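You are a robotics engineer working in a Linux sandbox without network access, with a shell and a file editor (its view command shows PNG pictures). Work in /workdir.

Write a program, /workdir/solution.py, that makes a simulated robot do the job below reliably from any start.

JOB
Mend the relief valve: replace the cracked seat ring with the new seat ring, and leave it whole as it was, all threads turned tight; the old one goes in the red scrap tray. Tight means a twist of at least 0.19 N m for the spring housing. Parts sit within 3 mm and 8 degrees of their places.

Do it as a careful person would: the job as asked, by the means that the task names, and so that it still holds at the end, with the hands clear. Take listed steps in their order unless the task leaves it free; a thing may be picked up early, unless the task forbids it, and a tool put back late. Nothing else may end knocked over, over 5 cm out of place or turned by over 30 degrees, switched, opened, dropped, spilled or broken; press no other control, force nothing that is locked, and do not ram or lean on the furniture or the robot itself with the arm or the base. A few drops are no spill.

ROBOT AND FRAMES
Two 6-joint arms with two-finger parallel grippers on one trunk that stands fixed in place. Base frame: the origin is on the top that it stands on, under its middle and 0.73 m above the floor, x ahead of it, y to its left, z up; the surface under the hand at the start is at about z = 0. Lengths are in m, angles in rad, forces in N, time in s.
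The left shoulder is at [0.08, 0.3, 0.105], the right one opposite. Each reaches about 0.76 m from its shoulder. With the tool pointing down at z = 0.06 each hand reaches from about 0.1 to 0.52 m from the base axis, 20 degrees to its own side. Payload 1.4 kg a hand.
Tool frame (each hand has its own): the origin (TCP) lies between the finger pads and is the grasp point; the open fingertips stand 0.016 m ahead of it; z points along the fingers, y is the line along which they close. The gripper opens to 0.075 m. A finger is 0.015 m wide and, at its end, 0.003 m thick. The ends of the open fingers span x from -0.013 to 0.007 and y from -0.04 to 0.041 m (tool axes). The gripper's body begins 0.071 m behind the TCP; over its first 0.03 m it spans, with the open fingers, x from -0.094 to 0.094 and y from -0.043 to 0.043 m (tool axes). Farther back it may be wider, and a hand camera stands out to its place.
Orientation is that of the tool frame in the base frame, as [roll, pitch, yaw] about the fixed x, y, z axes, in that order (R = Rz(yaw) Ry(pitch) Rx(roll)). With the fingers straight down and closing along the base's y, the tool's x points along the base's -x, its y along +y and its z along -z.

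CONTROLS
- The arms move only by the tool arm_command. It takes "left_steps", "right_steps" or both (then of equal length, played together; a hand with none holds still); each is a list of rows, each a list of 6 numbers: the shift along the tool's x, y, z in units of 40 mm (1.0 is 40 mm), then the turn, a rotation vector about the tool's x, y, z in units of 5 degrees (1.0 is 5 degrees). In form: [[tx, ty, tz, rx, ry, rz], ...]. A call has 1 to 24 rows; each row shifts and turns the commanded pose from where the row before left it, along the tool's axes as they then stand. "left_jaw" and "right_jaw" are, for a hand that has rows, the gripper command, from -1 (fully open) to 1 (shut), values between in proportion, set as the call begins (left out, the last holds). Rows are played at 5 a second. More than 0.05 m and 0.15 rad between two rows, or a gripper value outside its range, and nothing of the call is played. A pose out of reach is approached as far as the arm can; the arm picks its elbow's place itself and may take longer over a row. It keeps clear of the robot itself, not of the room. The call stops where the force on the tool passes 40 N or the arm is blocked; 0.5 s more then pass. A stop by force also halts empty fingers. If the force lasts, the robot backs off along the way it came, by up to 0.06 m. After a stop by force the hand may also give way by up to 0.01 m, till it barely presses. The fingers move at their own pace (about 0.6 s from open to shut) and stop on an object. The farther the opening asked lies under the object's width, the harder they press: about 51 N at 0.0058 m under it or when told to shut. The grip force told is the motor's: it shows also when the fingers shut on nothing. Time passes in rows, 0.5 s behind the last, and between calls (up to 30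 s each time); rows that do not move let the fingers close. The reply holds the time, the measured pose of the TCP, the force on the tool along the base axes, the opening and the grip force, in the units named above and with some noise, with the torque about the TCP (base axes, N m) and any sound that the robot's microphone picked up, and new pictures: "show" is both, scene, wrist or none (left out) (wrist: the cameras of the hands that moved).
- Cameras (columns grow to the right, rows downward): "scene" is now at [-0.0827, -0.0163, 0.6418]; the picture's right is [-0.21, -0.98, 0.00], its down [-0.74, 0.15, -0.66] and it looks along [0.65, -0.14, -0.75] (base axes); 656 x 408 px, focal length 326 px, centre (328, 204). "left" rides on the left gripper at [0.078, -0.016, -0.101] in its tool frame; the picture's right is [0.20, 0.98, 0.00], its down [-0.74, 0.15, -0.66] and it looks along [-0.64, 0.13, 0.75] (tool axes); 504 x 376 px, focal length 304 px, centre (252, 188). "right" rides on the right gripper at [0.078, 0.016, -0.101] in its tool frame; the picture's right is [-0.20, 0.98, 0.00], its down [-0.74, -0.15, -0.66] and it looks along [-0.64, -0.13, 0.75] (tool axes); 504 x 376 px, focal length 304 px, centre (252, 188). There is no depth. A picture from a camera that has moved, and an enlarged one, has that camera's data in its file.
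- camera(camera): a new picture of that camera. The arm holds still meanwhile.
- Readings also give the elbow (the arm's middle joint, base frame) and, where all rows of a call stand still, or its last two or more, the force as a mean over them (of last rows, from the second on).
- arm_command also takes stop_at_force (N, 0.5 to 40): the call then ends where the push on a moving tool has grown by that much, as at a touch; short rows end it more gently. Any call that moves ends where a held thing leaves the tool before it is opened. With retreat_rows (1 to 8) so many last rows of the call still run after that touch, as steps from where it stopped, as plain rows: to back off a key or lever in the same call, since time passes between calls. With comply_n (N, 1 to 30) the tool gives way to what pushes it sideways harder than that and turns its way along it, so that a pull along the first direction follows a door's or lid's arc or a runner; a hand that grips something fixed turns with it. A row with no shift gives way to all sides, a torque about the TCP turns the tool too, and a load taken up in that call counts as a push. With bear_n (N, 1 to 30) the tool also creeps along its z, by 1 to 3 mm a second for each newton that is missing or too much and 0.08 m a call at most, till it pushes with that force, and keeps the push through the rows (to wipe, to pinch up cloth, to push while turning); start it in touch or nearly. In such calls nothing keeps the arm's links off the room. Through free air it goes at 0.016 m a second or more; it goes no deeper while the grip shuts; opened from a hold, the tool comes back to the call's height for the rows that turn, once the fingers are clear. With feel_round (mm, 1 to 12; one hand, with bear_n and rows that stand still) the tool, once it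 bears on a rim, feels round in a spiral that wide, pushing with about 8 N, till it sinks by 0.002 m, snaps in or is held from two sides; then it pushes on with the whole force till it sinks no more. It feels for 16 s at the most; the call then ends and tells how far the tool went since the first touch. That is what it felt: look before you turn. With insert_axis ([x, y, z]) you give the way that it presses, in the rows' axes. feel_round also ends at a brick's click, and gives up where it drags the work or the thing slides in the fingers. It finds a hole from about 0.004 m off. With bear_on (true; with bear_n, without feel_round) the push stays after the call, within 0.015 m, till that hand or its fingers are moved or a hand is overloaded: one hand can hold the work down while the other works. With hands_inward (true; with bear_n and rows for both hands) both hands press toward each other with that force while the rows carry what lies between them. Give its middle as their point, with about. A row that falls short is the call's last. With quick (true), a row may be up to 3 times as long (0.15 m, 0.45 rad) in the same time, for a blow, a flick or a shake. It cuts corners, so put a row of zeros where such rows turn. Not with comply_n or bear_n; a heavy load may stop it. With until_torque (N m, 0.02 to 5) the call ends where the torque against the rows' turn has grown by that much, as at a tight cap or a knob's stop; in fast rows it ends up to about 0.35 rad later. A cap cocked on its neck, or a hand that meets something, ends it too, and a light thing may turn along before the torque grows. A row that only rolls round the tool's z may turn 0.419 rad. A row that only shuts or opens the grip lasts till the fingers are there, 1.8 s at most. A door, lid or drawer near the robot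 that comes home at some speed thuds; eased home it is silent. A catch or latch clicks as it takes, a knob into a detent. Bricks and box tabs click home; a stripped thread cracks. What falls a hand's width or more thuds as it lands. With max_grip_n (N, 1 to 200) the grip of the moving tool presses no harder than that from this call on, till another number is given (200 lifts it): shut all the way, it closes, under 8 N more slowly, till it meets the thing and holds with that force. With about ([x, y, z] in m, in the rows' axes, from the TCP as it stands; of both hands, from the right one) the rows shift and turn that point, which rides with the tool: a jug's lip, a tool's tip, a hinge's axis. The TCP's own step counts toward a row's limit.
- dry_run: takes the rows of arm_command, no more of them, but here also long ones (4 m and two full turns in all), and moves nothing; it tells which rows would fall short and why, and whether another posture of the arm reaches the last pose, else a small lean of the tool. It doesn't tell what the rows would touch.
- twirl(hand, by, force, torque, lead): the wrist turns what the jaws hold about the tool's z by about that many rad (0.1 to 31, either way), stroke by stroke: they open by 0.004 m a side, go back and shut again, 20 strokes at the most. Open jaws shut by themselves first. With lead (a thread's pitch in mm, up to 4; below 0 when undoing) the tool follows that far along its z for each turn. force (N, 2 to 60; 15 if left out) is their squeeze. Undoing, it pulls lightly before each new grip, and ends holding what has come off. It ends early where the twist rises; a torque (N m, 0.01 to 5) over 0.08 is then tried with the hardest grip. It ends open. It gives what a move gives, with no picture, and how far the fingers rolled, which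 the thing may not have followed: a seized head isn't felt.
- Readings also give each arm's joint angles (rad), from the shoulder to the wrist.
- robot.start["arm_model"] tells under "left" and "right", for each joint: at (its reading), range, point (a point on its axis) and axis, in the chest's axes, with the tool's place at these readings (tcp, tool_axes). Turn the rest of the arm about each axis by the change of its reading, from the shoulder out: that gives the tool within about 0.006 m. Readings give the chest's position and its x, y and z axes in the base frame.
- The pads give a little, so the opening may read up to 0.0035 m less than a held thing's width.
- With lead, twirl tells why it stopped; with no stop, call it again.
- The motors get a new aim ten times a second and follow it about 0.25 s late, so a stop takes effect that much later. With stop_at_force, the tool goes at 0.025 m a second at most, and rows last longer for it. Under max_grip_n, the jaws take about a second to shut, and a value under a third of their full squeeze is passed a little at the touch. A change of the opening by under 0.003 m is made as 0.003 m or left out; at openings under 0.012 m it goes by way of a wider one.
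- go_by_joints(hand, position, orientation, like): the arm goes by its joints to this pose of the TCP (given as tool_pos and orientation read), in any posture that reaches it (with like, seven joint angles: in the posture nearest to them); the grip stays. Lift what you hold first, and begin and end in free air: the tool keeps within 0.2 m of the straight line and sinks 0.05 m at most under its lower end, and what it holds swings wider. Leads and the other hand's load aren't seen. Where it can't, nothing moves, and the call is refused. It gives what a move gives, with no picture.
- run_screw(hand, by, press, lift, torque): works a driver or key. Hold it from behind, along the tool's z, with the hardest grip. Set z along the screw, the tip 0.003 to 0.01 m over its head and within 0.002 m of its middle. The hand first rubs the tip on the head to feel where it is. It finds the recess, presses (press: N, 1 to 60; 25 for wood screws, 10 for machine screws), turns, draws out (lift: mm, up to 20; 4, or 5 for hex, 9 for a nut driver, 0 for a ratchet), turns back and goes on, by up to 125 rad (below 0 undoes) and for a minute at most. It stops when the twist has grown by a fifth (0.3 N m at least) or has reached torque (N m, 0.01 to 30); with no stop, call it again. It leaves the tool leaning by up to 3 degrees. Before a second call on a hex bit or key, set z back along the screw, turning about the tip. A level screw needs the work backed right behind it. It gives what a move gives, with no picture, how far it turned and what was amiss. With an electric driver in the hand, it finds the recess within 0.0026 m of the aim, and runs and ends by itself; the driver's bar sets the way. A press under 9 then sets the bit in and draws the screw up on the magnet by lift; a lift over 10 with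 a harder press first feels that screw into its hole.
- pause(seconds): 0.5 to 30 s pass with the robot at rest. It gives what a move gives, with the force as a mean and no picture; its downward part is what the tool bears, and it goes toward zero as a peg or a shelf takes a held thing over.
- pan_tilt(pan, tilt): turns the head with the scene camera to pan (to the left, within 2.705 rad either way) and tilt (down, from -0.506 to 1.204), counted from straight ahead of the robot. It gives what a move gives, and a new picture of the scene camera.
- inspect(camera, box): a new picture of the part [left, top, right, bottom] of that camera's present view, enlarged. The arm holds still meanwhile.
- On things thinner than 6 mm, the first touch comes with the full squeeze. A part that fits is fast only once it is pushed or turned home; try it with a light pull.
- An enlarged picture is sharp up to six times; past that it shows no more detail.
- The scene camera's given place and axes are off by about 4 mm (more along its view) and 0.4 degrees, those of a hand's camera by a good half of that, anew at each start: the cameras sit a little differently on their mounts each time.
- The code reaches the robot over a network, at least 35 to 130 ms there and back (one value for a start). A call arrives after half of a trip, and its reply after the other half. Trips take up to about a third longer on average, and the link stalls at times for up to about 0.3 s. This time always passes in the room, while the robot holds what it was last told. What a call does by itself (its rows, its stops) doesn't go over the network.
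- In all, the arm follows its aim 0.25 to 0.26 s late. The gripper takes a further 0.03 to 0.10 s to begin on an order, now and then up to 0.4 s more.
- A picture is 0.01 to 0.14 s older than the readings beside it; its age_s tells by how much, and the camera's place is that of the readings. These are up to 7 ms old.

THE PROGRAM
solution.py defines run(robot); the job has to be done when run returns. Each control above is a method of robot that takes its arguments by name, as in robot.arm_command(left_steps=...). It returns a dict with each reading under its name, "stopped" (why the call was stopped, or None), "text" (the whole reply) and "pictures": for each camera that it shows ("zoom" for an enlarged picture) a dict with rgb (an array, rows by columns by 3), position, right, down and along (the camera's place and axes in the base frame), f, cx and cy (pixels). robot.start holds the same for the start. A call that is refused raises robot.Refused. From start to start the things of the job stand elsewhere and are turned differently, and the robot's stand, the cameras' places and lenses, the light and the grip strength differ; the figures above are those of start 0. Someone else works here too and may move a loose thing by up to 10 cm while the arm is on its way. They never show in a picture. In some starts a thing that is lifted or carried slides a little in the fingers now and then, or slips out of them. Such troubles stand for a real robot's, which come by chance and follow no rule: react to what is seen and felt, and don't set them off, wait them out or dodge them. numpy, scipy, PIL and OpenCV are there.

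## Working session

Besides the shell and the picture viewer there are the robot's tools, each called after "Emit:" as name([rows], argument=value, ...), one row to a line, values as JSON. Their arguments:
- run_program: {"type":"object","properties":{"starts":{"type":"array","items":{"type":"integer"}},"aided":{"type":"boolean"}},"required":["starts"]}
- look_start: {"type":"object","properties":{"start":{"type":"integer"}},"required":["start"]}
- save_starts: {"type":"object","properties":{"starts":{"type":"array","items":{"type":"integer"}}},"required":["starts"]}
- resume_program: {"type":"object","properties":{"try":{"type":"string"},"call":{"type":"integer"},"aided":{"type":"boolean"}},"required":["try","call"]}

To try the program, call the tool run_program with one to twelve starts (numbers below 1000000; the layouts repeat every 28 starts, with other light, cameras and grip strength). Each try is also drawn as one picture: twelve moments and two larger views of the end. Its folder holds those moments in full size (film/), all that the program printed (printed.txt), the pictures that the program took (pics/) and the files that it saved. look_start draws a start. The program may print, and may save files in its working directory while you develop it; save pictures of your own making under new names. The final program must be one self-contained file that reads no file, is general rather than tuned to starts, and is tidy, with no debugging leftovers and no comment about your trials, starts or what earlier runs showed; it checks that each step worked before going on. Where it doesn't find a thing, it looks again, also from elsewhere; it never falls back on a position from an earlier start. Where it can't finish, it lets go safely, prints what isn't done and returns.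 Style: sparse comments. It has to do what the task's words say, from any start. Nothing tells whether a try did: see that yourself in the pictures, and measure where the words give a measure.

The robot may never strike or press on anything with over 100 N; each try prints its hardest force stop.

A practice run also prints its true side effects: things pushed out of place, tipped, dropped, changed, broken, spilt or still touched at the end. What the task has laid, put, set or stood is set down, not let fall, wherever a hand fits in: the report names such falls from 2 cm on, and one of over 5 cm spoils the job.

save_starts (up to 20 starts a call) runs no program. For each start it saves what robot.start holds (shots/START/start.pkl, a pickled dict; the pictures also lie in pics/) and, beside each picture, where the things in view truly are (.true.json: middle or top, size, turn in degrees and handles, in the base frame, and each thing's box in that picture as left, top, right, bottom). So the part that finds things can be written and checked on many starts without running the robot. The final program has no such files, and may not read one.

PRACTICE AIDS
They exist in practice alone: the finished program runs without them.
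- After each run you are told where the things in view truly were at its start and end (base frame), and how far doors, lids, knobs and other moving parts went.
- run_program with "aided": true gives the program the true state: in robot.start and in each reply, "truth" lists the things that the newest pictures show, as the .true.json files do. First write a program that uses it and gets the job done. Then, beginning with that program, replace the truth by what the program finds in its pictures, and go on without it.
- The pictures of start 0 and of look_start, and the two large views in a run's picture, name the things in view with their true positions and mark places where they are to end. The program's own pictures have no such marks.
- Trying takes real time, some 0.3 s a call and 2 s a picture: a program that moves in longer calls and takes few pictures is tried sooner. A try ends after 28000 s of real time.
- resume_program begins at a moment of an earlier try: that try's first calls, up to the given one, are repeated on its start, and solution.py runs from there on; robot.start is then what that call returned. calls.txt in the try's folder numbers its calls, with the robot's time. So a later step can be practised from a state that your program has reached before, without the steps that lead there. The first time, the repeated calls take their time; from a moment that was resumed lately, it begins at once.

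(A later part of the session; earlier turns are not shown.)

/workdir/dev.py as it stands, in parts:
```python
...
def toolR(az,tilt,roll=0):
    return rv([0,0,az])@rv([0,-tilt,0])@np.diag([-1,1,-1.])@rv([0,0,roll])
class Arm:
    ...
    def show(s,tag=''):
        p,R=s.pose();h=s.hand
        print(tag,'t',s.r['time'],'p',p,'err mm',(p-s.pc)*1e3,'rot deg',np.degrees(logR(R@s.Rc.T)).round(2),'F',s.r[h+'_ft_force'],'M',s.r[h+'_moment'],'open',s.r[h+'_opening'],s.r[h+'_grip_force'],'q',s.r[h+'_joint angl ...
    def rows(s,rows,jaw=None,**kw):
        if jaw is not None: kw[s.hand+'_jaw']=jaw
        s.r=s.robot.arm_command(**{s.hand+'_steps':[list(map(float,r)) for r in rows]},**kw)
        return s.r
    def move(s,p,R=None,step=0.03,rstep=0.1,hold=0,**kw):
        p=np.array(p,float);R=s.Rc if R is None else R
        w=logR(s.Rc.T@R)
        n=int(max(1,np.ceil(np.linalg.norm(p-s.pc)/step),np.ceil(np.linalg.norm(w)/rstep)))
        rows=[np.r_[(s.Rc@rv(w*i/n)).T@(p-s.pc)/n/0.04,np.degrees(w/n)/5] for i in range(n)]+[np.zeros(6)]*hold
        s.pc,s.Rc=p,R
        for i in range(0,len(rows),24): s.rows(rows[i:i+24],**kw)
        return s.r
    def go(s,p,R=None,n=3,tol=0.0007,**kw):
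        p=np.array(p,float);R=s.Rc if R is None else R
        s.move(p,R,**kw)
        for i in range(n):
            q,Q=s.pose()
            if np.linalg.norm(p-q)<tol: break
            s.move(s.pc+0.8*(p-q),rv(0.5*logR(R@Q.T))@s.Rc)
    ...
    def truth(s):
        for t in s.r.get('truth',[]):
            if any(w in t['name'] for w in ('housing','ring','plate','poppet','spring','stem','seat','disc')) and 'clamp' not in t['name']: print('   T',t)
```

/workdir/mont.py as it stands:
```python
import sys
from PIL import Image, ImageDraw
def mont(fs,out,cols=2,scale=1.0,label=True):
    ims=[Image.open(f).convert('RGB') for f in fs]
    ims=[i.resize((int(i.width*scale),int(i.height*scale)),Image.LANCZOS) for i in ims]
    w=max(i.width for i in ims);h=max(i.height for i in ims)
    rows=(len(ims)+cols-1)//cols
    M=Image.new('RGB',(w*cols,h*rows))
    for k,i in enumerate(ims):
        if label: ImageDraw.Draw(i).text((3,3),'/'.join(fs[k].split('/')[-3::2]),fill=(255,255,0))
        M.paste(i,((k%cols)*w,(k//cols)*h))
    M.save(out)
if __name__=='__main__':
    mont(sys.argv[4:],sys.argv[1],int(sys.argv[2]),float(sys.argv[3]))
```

View /workdir/tmp/a.png

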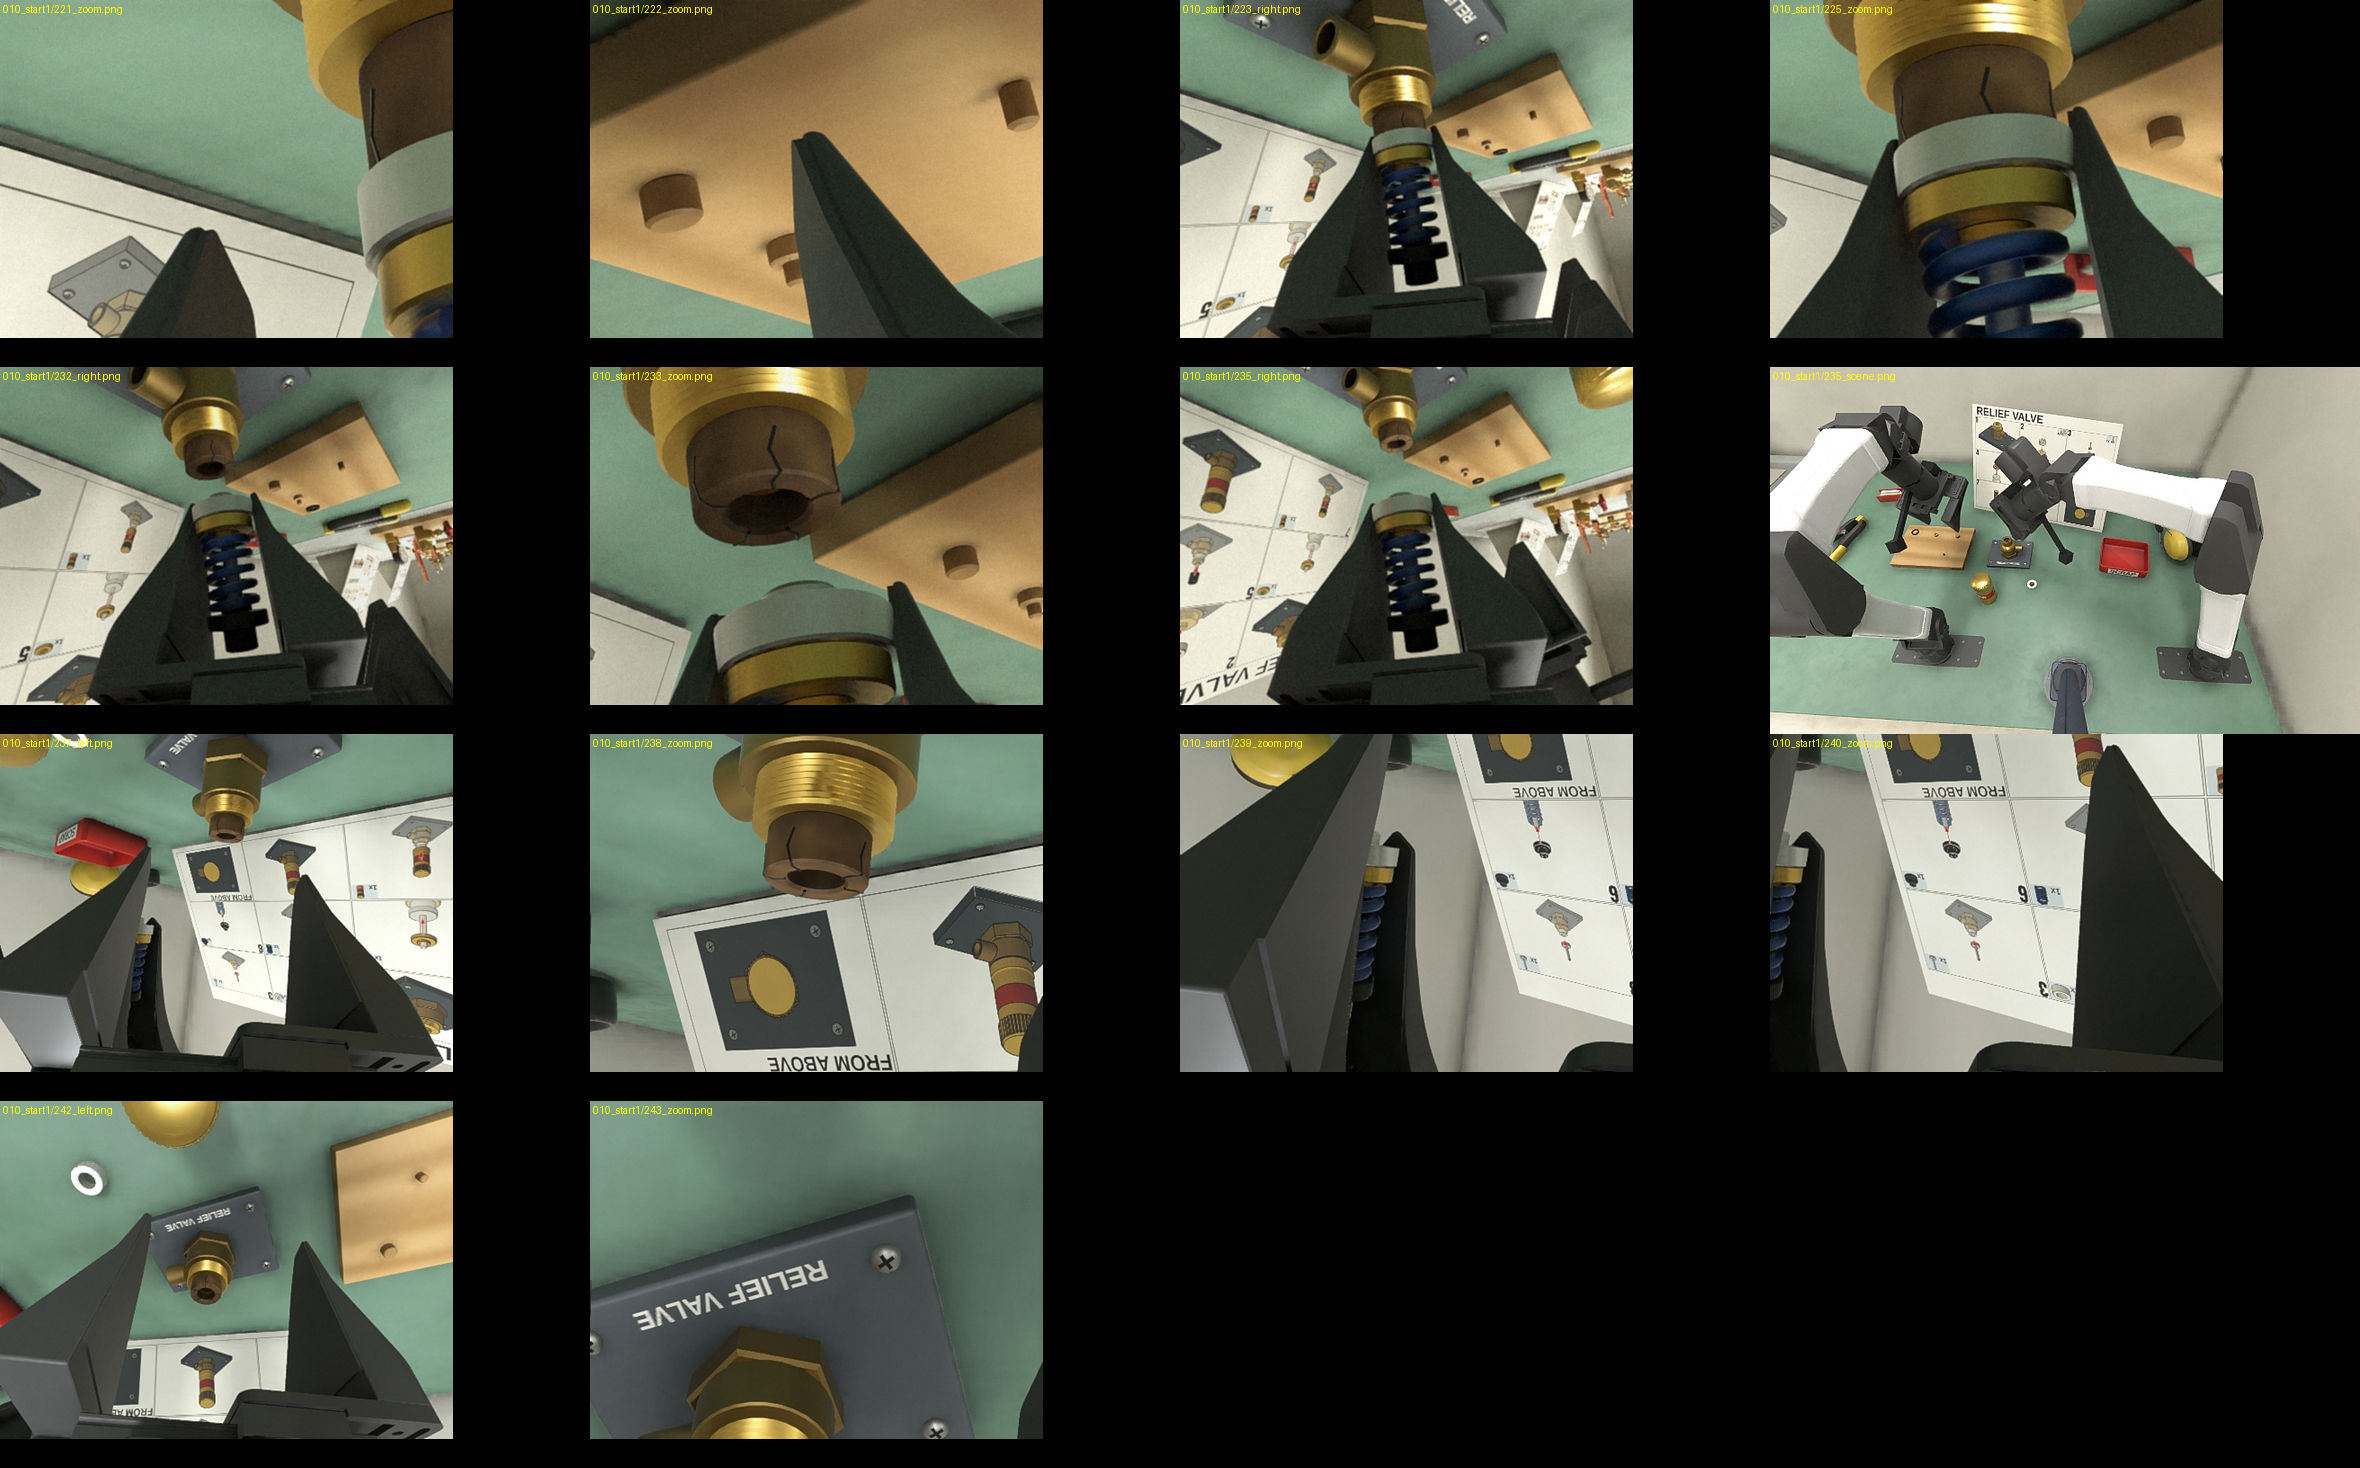

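```bash
cd /workdir; cat > vt.py <<'EOF'
import json,numpy as np,cv2
from PIL import Image
def load(f):
    d=json.load(open(f.replace('.png','.json')))
    d={k:(np.array(v) if isinstance(v,list) else v) for k,v in d.items()}
    d['rgb']=np.array(Image.open(f).convert('RGB'));return d
def bp(c,u,v,z):
    d=c['along']+c['right']*(u-c['cx'])/c['f']+c['down']*(v-c['cy'])/c['f']
    return c['position']+d*(z-c['position'][2])/d[2]
EOF
python3 - <<'EOF'
from vt import *
np.set_printoptions(precision=4,suppress=True)
c=load('runs/002_start0/pics/008_zoom.png')
for n,u,v,z in (('c',180,214,.012),('c',421,172,.012),('c',455,325,.012),('c',197,370,.012),('b',199,382,0),('b',455,336,0),('s',205,227,.014),('s',401,191,.014),('s',425,306,.014),('s',218,344,.014),('t',257,346,.012),('t',391,322,.012),('t',256,337,.012)):
    print(n,bp(c,u,v,z)-[.33,-.02,0])
EOF
python3 -c "
from PIL import Image
a=Image.open('runs/010_start1/pics/243_zoom.png').resize((1008,752),Image.LANCZOS);b=Image.open('runs/010_start1/pics/238_zoom.png').resize((1008,752),Image.LANCZOS)
c=Image.open('runs/009_start1/pics/206_zoom.png').resize((1008,752),Image.LANCZOS);d=Image.open('runs/009_start1/pics/207_zoom.png').resize((1008,752),Image.LANCZOS)
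M=Image.new('RGB',(2016,1504));M.paste(a,(0,0));M.paste(b,(1008,0));M.paste(c,(0,752));M.paste(d,(1008,752));M.save('tmp/a.png')"
```

```text
c [0.0497 0.0595 0.012 ]
c [ 0.0505 -0.0603  0.012 ]
c [-0.0391 -0.06    0.012 ]
c [-0.038   0.0587  0.012 ]
b [-0.0373  0.0594  0.    ]
b [-0.0378 -0.0601  0.    ]
s [0.0381 0.0481 0.014 ]
s [ 0.0396 -0.0484  0.014 ]
s [-0.0274 -0.0481  0.014 ]
s [-0.0278  0.048   0.014 ]
t [-0.0313  0.0308  0.012 ]
t [-0.0314 -0.0313  0.012 ]
t [-0.0265  0.0307  0.012 ]
```

View /workdir/tmp/a.png

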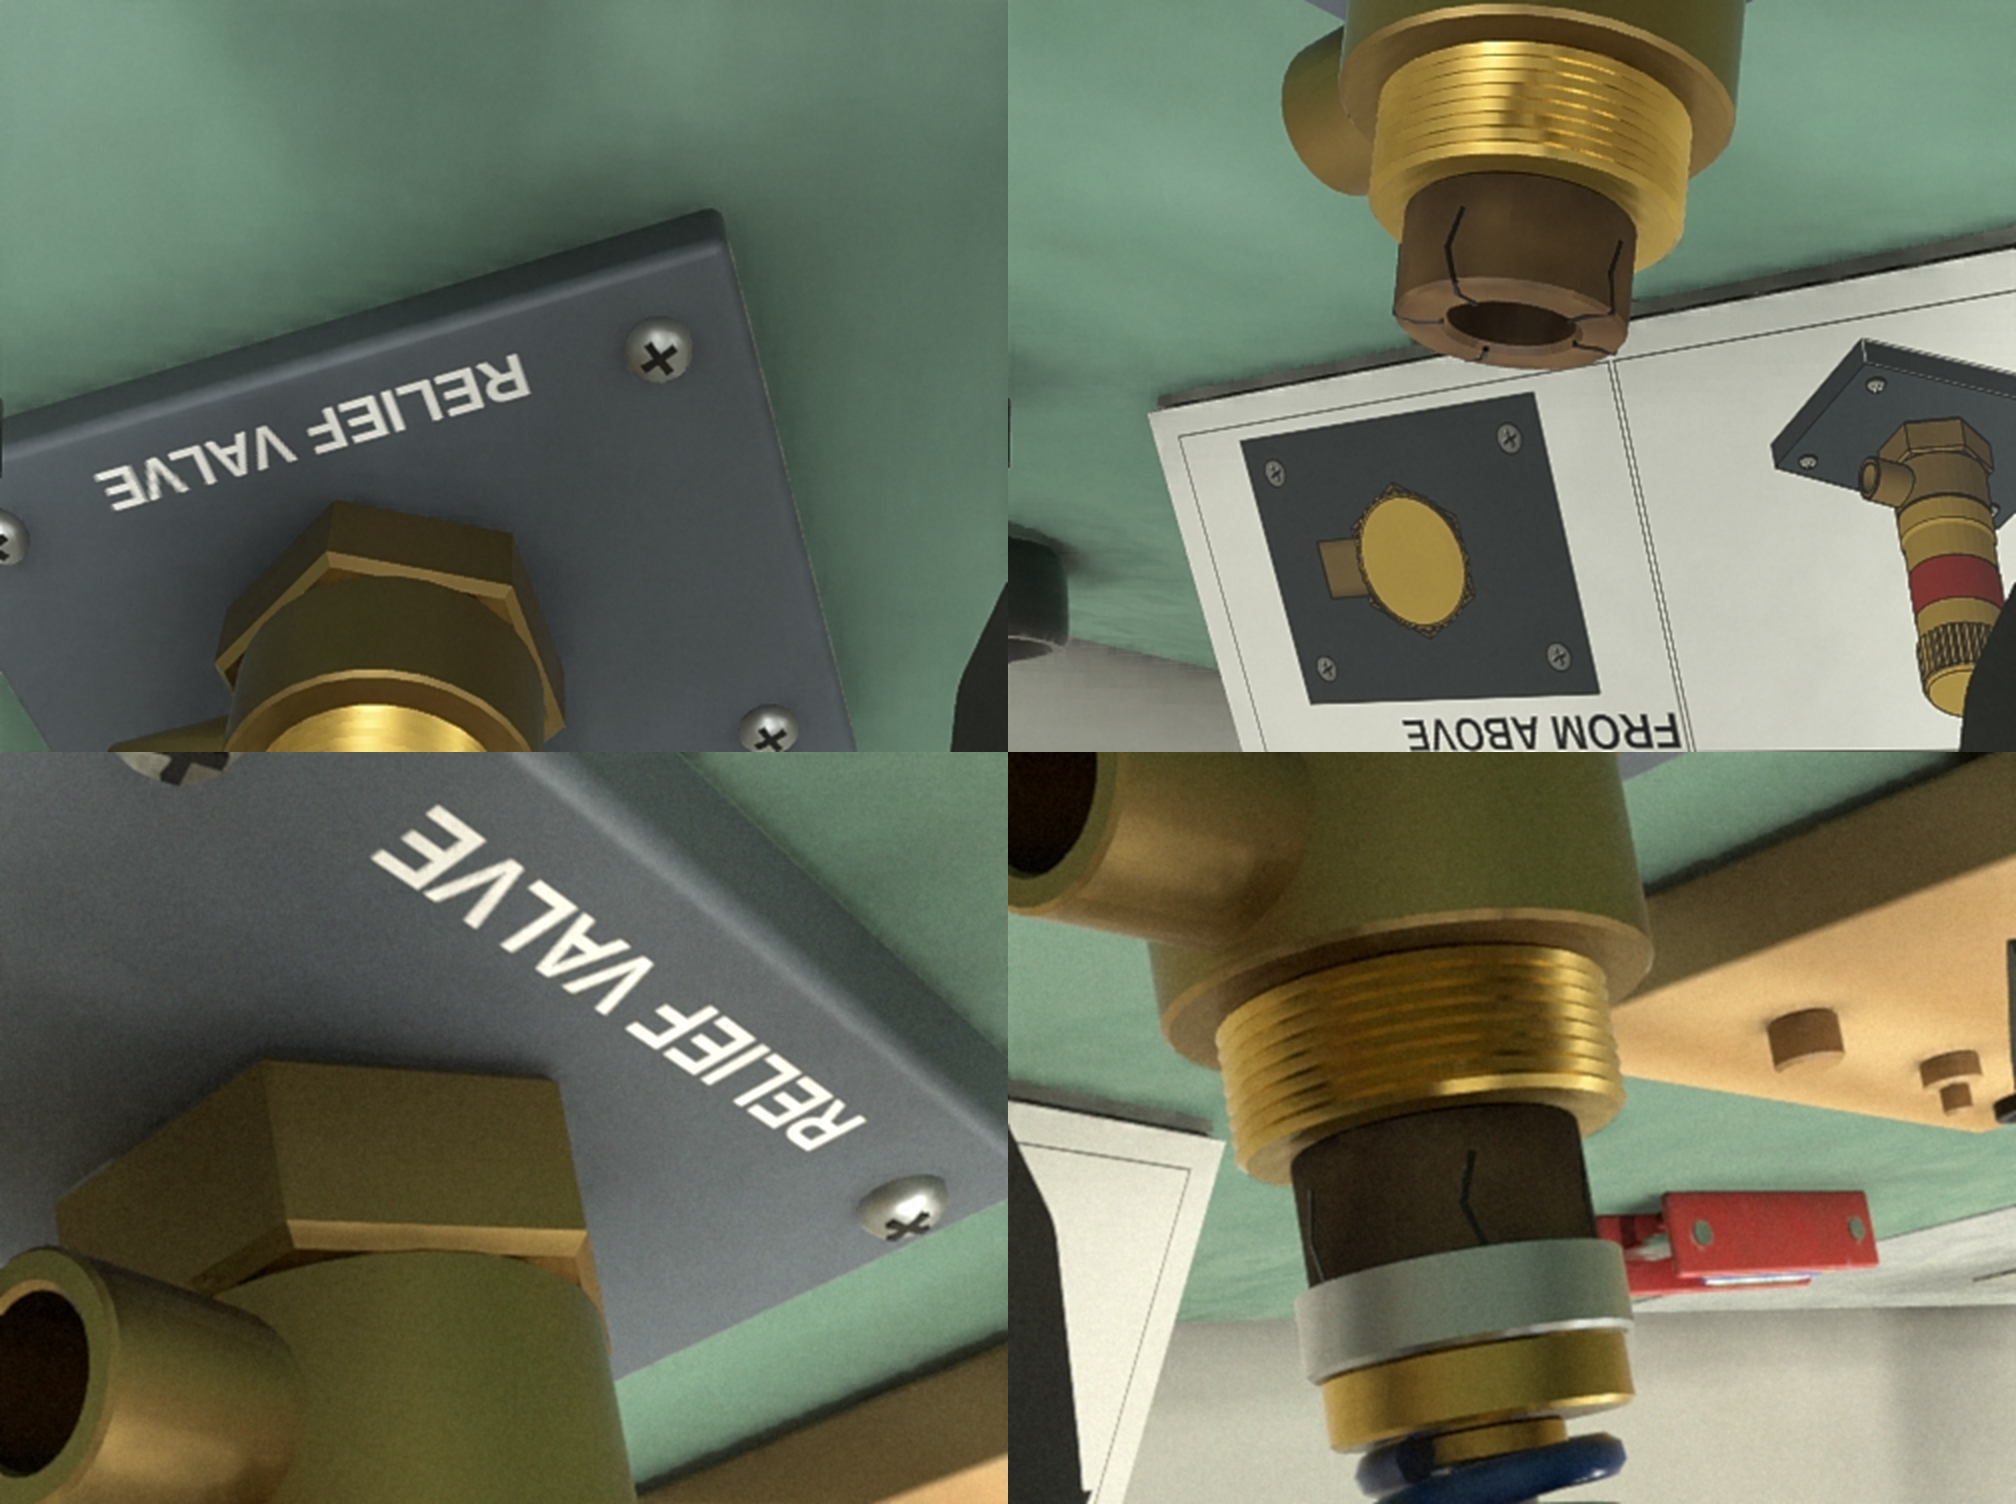

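```bash
cd /workdir; cat runs/010_start1/calls.txt | tail -12; cat > solution.py <<'EOF'
import sys,os
sys.path.insert(0,'/workdir')
from dev import *
def run(robot):
    V=np.array([0.33,0.18])
    a=Arm(robot,'left');b=Arm(robot,'right')
    az=b.az(V);u=np.array([np.cos(az),np.sin(az)])
    a.pc=np.r_[0.3,0.33,0.17];a.Rc=toolR(-0.2,0.3)
    b.pc=np.r_[V-0.06*u,0.16];b.Rc=toolR(az,0.7)
    S=np.array([0.2,-0.16]);S=np.array([0.27,-0.02])
    b.move(np.r_[S,0.1],toolR(b.az(S),0.62),step=0.01)
    b.move(np.r_[S,0.03],step=0.01,show='wrist');b.show();b.truth()
    robot.inspect(camera='right',box=[168,80,336,205])
    az=a.az(V);u=np.array([np.cos(az),np.sin(az)])
    a.move(np.r_[V,0.14],toolR(az,0.15))
    a.go(np.r_[V,0.10]);a.show();robot.camera(camera='left');robot.inspect(camera='left',box=[168,60,336,185])
    a.go(np.r_[V-0.002*u,0.080]);a.show();robot.camera(camera='left');robot.inspect(camera='left',box=[168,60,336,185])
    a.rows([np.zeros(6)]*2,jaw=1,max_grip_n=15);a.show('grip');robot.inspect(camera='left',box=[168,60,336,185])
    for i in range(6):
        a.move(a.pc+[0,0,0.005]);a.show('up')
    a.r=robot.camera(camera='left');a.truth();robot.inspect(camera='left',box=[168,60,336,185]);robot.inspect(camera='left',box=[200,60,300,135])
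    a.move(a.pc+np.r_[-0.03*u,-0.02],toolR(az,0.6));a.r=robot.camera(camera='left');robot.inspect(camera='left',box=[180,60,320,165])
EOF
```

```text
190 276.3 s camera
191 276.4 s inspect
192 277.9 s arm_command
193 279.9 s arm_command
194 282.3 s arm_command
195 282.3 s camera
196 282.4 s inspect
197 282.4 s inspect
198 282.5 s inspect
199 284.8 s arm_command
200 284.9 s camera
201 284.9 s inspect
```

Emit:
resume_program(try="runs/010_start1", call=193, aided=true)

```text
start 1: the program ran to its end; ended at 306 s after 30 calls; force stops 0; side effects: rf seat old is still touched; rf poppet is still touched; picture: runs/011_start1/film.png
truly, at the start (base frame, m): new seat ring middle [0.235, 0.106, 0.006], turned 126.0 degrees; spring housing middle [0.33, 0.18, 0.097], turned -90.0 degrees; scrap top [0.329, -0.14, 0.004], turned -97.0 degrees; ear defenders middle [0.42, -0.31, 0.041], turned -78.0 degrees; small parts board middle [0.34, 0.4, 0.015], turned -90.0 degrees; red scrap tray middle [0.329, -0.14, 0.018], turned -97.0 degrees; relief valve leaflet middle [0.56, 0.105, 0.133], turned -101.0 degrees; hex key set middle [0.54, 0.6, 0.014], turned -80.0 degrees; spring clamp middle [0.369, 0.7, 0.012], turned -20.0 degrees
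truly, at the end (base frame, m): new seat ring middle [0.235, 0.106, 0.006], turned 126.0 degrees; valve poppet middle [0.256, -0.019, 0.05], turned -95.0 degrees; spring plate middle [0.256, -0.019, 0.035], turned -95.0 degrees; valve spring middle [0.256, -0.019, 0.054], turned -95.0 degrees; spring button middle [0.256, -0.019, 0.077], turned -95.0 degrees; spring housing middle [0.196, 0.214, 0.047], turned 140.0 degrees; cracked seat ring middle [0.305, 0.192, 0.071], turned -91.0 degrees; red scrap tray middle [0.329, -0.14, 0.018], turned -97.0 degrees; small parts board middle [0.34, 0.4, 0.015], turned -90.0 degrees; relief valve leaflet middle [0.56, 0.105, 0.133], turned -101.0 degrees; ear defenders middle [0.42, -0.31, 0.041], turned -78.0 degrees
 1.047, 1.578, -0.005] stop None
up t 300.1 p [0.3293 0.1786 0.079 ] err mm [  2.1539 -26.4017   6.24  ] rot deg [-2.35 -2.54  0.13] F [0.0, 0.2, 0.3] M [-0.1, -0.04, 0.0] open 0.0242 14.7 q [0.424, 0.168, 0.0, 1.813, 1.049, 1.573, -0.003] stop stopped in row 1 (left hand): the held thing left the tool; the commanded pose is now the measured one
up t 300.8 p [0.3292 0.1797 0.0792] err mm [  2.0539 -25.3017   1.44  ] rot deg [-2.2  -2.48  0.14] F [-4.2, 1.6, -3.0] M [-0.08, -0.08, 0.08] open 0.0242 14.6 q [0.422, 0.168, 0.0, 1.813, 1.052, 1.573, -0.003] stop None
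up t 301.6 p [0.3286 0.1799 0.0838] err mm [  1.4539 -25.1017   1.04  ] rot deg [-2.08 -2.22  0.14] F [-3.5, 0.9, -3.2] M [-0.06, -0.05, 0.02] open 0.0242 13.8 q [0.422, 0.168, 0.0, 1.796, 1.075, 1.573, -0.003] stop None
up t 302.3 p [0.3286 0.1795 0.0881] err mm [  1.4539 -25.5017   0.34  ] rot deg [-2.03 -2.12  0.14] F [-0.9, -0.5, -2.0] M [-0.04, -0.03, 0.0] open 0.0242 14.4 q [0.424, 0.166, 0.0, 1.778, 1.096, 1.574, -0.003] stop None
up t 303.1 p [0.3278 0.18   0.0917] err mm [  0.6539 -25.0017  -1.06  ] rot deg [-1.94 -1.91  0.14] F [-1.1, -0.1, -2.4] M [0.0, -0.06, 0.03] open 0.0242 14.7 q [0.424, 0.166, 0.0, 1.765, 1.114, 1.573, -0.003] stop None
up t 303.8 p [0.3275 0.1802 0.0963] err mm [  0.3539 -24.8017  -1.46  ] rot deg [-1.87 -1.76  0.15] F [0.2, 0.0, -2.2] M [-0.03, -0.05, -0.01] open 0.0242 14.2 q [0.424, 0.166, 0.0, 1.747, 1.134, 1.574, -0.003] stop None
   T {'name': 'new seat ring', 'centre': [0.235, 0.106, 0.006], 'size': [0.025, 0.025, 0.012], 'yaw': 126.0, 'tilt': 0, 'foot_top_z': [0.0, 0.012]}
   T {'name': 'valve poppet', 'centre': [0.256, -0.019, 0.05], 'size': [0.028, 0.028, 0.063], 'yaw': -95.0, 'tilt': 1, 'foot_top_z': [0.018, 0.082]}
   T {'name': 'spring plate', 'centre': [0.256, -0.019, 0.035], 'size': [0.026, 0.026, 0.009], 'yaw': -95.0, 'tilt': 1, 'foot_top_z': [0.03, 0.04]}
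   T {'name': 'valve spring', 'centre': [0.256, -0.019, 0.054], 'size': [0.023, 0.023, 0.035], 'yaw': -95.0, 'tilt': 1, 'foot_top_z': [0.036, 0.072]}
   T {'name': 'spring button', 'centre': [0.256, -0.019, 0.077], 'size': [0.026, 0.026, 0.018], 'yaw': -95.0, 'tilt': 1, 'foot_top_z': [0.068, 0.087]}
   T {'name': 'spring housing', 'centre': [0.196, 0.214, 0.047], 'size': [0.045, 0.045, 0.093], 'yaw': 140.0, 'tilt': 0, 'foot_top_z': [0.0, 0.093]}
   T {'name': 'cracked seat ring', 'centre': [0.328, 0.18, 0.085], 'size': [0.025, 0.025, 0.012], 'yaw': -88.0, 'tilt': 1, 'foot_top_z': [0.079, 0.091]}
```

```bash
cd /workdir; d=$(ls -d runs/* | tail -1); grep -v 'new seat\|housing' $d/printed.txt | sed 's/ q \[.*//' | cut -c1-170 | head -80; tail -3 $d/calls.txt; python3 mont.py tmp/a.png 4 0.9 $(ls $d/pics/*.png | tail -n 12)
```

```text
 t 286.0 p [ 0.2654 -0.0233  0.0296] err mm [-4.6 -3.3 -0.4] rot deg [-0.87  0.56 -0.09] F [0.2, -1.1, 2.0] M [-0.15, 0.11, 0.04] open 0.0268 12.7
   T {'name': 'valve poppet', 'centre': [0.257, -0.017, 0.052], 'size': [0.028, 0.028, 0.063], 'yaw': -95.0, 'tilt': 1, 'foot_top_z': [0.02, 0.084]}
   T {'name': 'spring plate', 'centre': [0.257, -0.016, 0.037], 'size': [0.026, 0.026, 0.009], 'yaw': -95.0, 'tilt': 1, 'foot_top_z': [0.032, 0.042]}
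   T {'name': 'valve spring', 'centre': [0.257, -0.017, 0.056], 'size': [0.023, 0.023, 0.035], 'yaw': -95.0, 'tilt': 1, 'foot_top_z': [0.038, 0.074]}
   T {'name': 'spring button', 'centre': [0.257, -0.017, 0.079], 'size': [0.026, 0.026, 0.018], 'yaw': -95.0, 'tilt': 1, 'foot_top_z': [0.07, 0.089]}
   T {'name': 'cracked seat ring', 'centre': [0.33, 0.18, 0.068], 'size': [0.025, 0.025, 0.012], 'yaw': -91.0, 'tilt': 0, 'foot_top_z': [0.062, 0.074]}
 t 291.1 p [0.3306 0.1801 0.0979] err mm [  0.76 -23.58   8.3 ] rot deg [-1.98 -2.79  0.2 ] F [-2.7, 1.1, -0.5] M [-0.07, -0.03, 0.04] open 0.075 0.0
 t 294.2 p [0.3302 0.179  0.0805] err mm [  3.0539 -26.0017  12.74  ] rot deg [-2.22 -3.23  0.44] F [0.4, -1.0, 2.1] M [-0.08, 0.04, 0.04] open 0.075 0.0
grip t 298.1 p [0.3299 0.1798 0.0779] err mm [  2.7539 -25.2017  10.14  ] rot deg [-2.09 -2.66  0.15] F [-1.6, -0.2, 2.0] M [-0.07, -0.07, 0.02] open 0.0319 9.4
up t 300.1 p [0.3293 0.1786 0.079 ] err mm [  2.1539 -26.4017   6.24  ] rot deg [-2.35 -2.54  0.13] F [0.0, 0.2, 0.3] M [-0.1, -0.04, 0.0] open 0.0242 14.7
up t 300.8 p [0.3292 0.1797 0.0792] err mm [  2.0539 -25.3017   1.44  ] rot deg [-2.2  -2.48  0.14] F [-4.2, 1.6, -3.0] M [-0.08, -0.08, 0.08] open 0.0242 14.6
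up t 301.6 p [0.3286 0.1799 0.0838] err mm [  1.4539 -25.1017   1.04  ] rot deg [-2.08 -2.22  0.14] F [-3.5, 0.9, -3.2] M [-0.06, -0.05, 0.02] open 0.0242 13.8
up t 302.3 p [0.3286 0.1795 0.0881] err mm [  1.4539 -25.5017   0.34  ] rot deg [-2.03 -2.12  0.14] F [-0.9, -0.5, -2.0] M [-0.04, -0.03, 0.0] open 0.0242 14.4
up t 303.1 p [0.3278 0.18   0.0917] err mm [  0.6539 -25.0017  -1.06  ] rot deg [-1.94 -1.91  0.14] F [-1.1, -0.1, -2.4] M [0.0, -0.06, 0.03] open 0.0242 14.7
up t 303.8 p [0.3275 0.1802 0.0963] err mm [  0.3539 -24.8017  -1.46  ] rot deg [-1.87 -1.76  0.15] F [0.2, 0.0, -2.2] M [-0.03, -0.05, -0.01] open 0.0242 14.2
   T {'name': 'valve poppet', 'centre': [0.256, -0.019, 0.05], 'size': [0.028, 0.028, 0.063], 'yaw': -95.0, 'tilt': 1, 'foot_top_z': [0.018, 0.082]}
   T {'name': 'spring plate', 'centre': [0.256, -0.019, 0.035], 'size': [0.026, 0.026, 0.009], 'yaw': -95.0, 'tilt': 1, 'foot_top_z': [0.03, 0.04]}
   T {'name': 'valve spring', 'centre': [0.256, -0.019, 0.054], 'size': [0.023, 0.023, 0.035], 'yaw': -95.0, 'tilt': 1, 'foot_top_z': [0.036, 0.072]}
   T {'name': 'spring button', 'centre': [0.256, -0.019, 0.077], 'size': [0.026, 0.026, 0.018], 'yaw': -95.0, 'tilt': 1, 'foot_top_z': [0.068, 0.087]}
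   T {'name': 'cracked seat ring', 'centre': [0.328, 0.18, 0.085], 'size': [0.025, 0.025, 0.012], 'yaw': -88.0, 'tilt': 1, 'foot_top_z': [0.079, 0.091]}
221 305.8 s arm_command
222 305.9 s camera
223 305.9 s inspect
```

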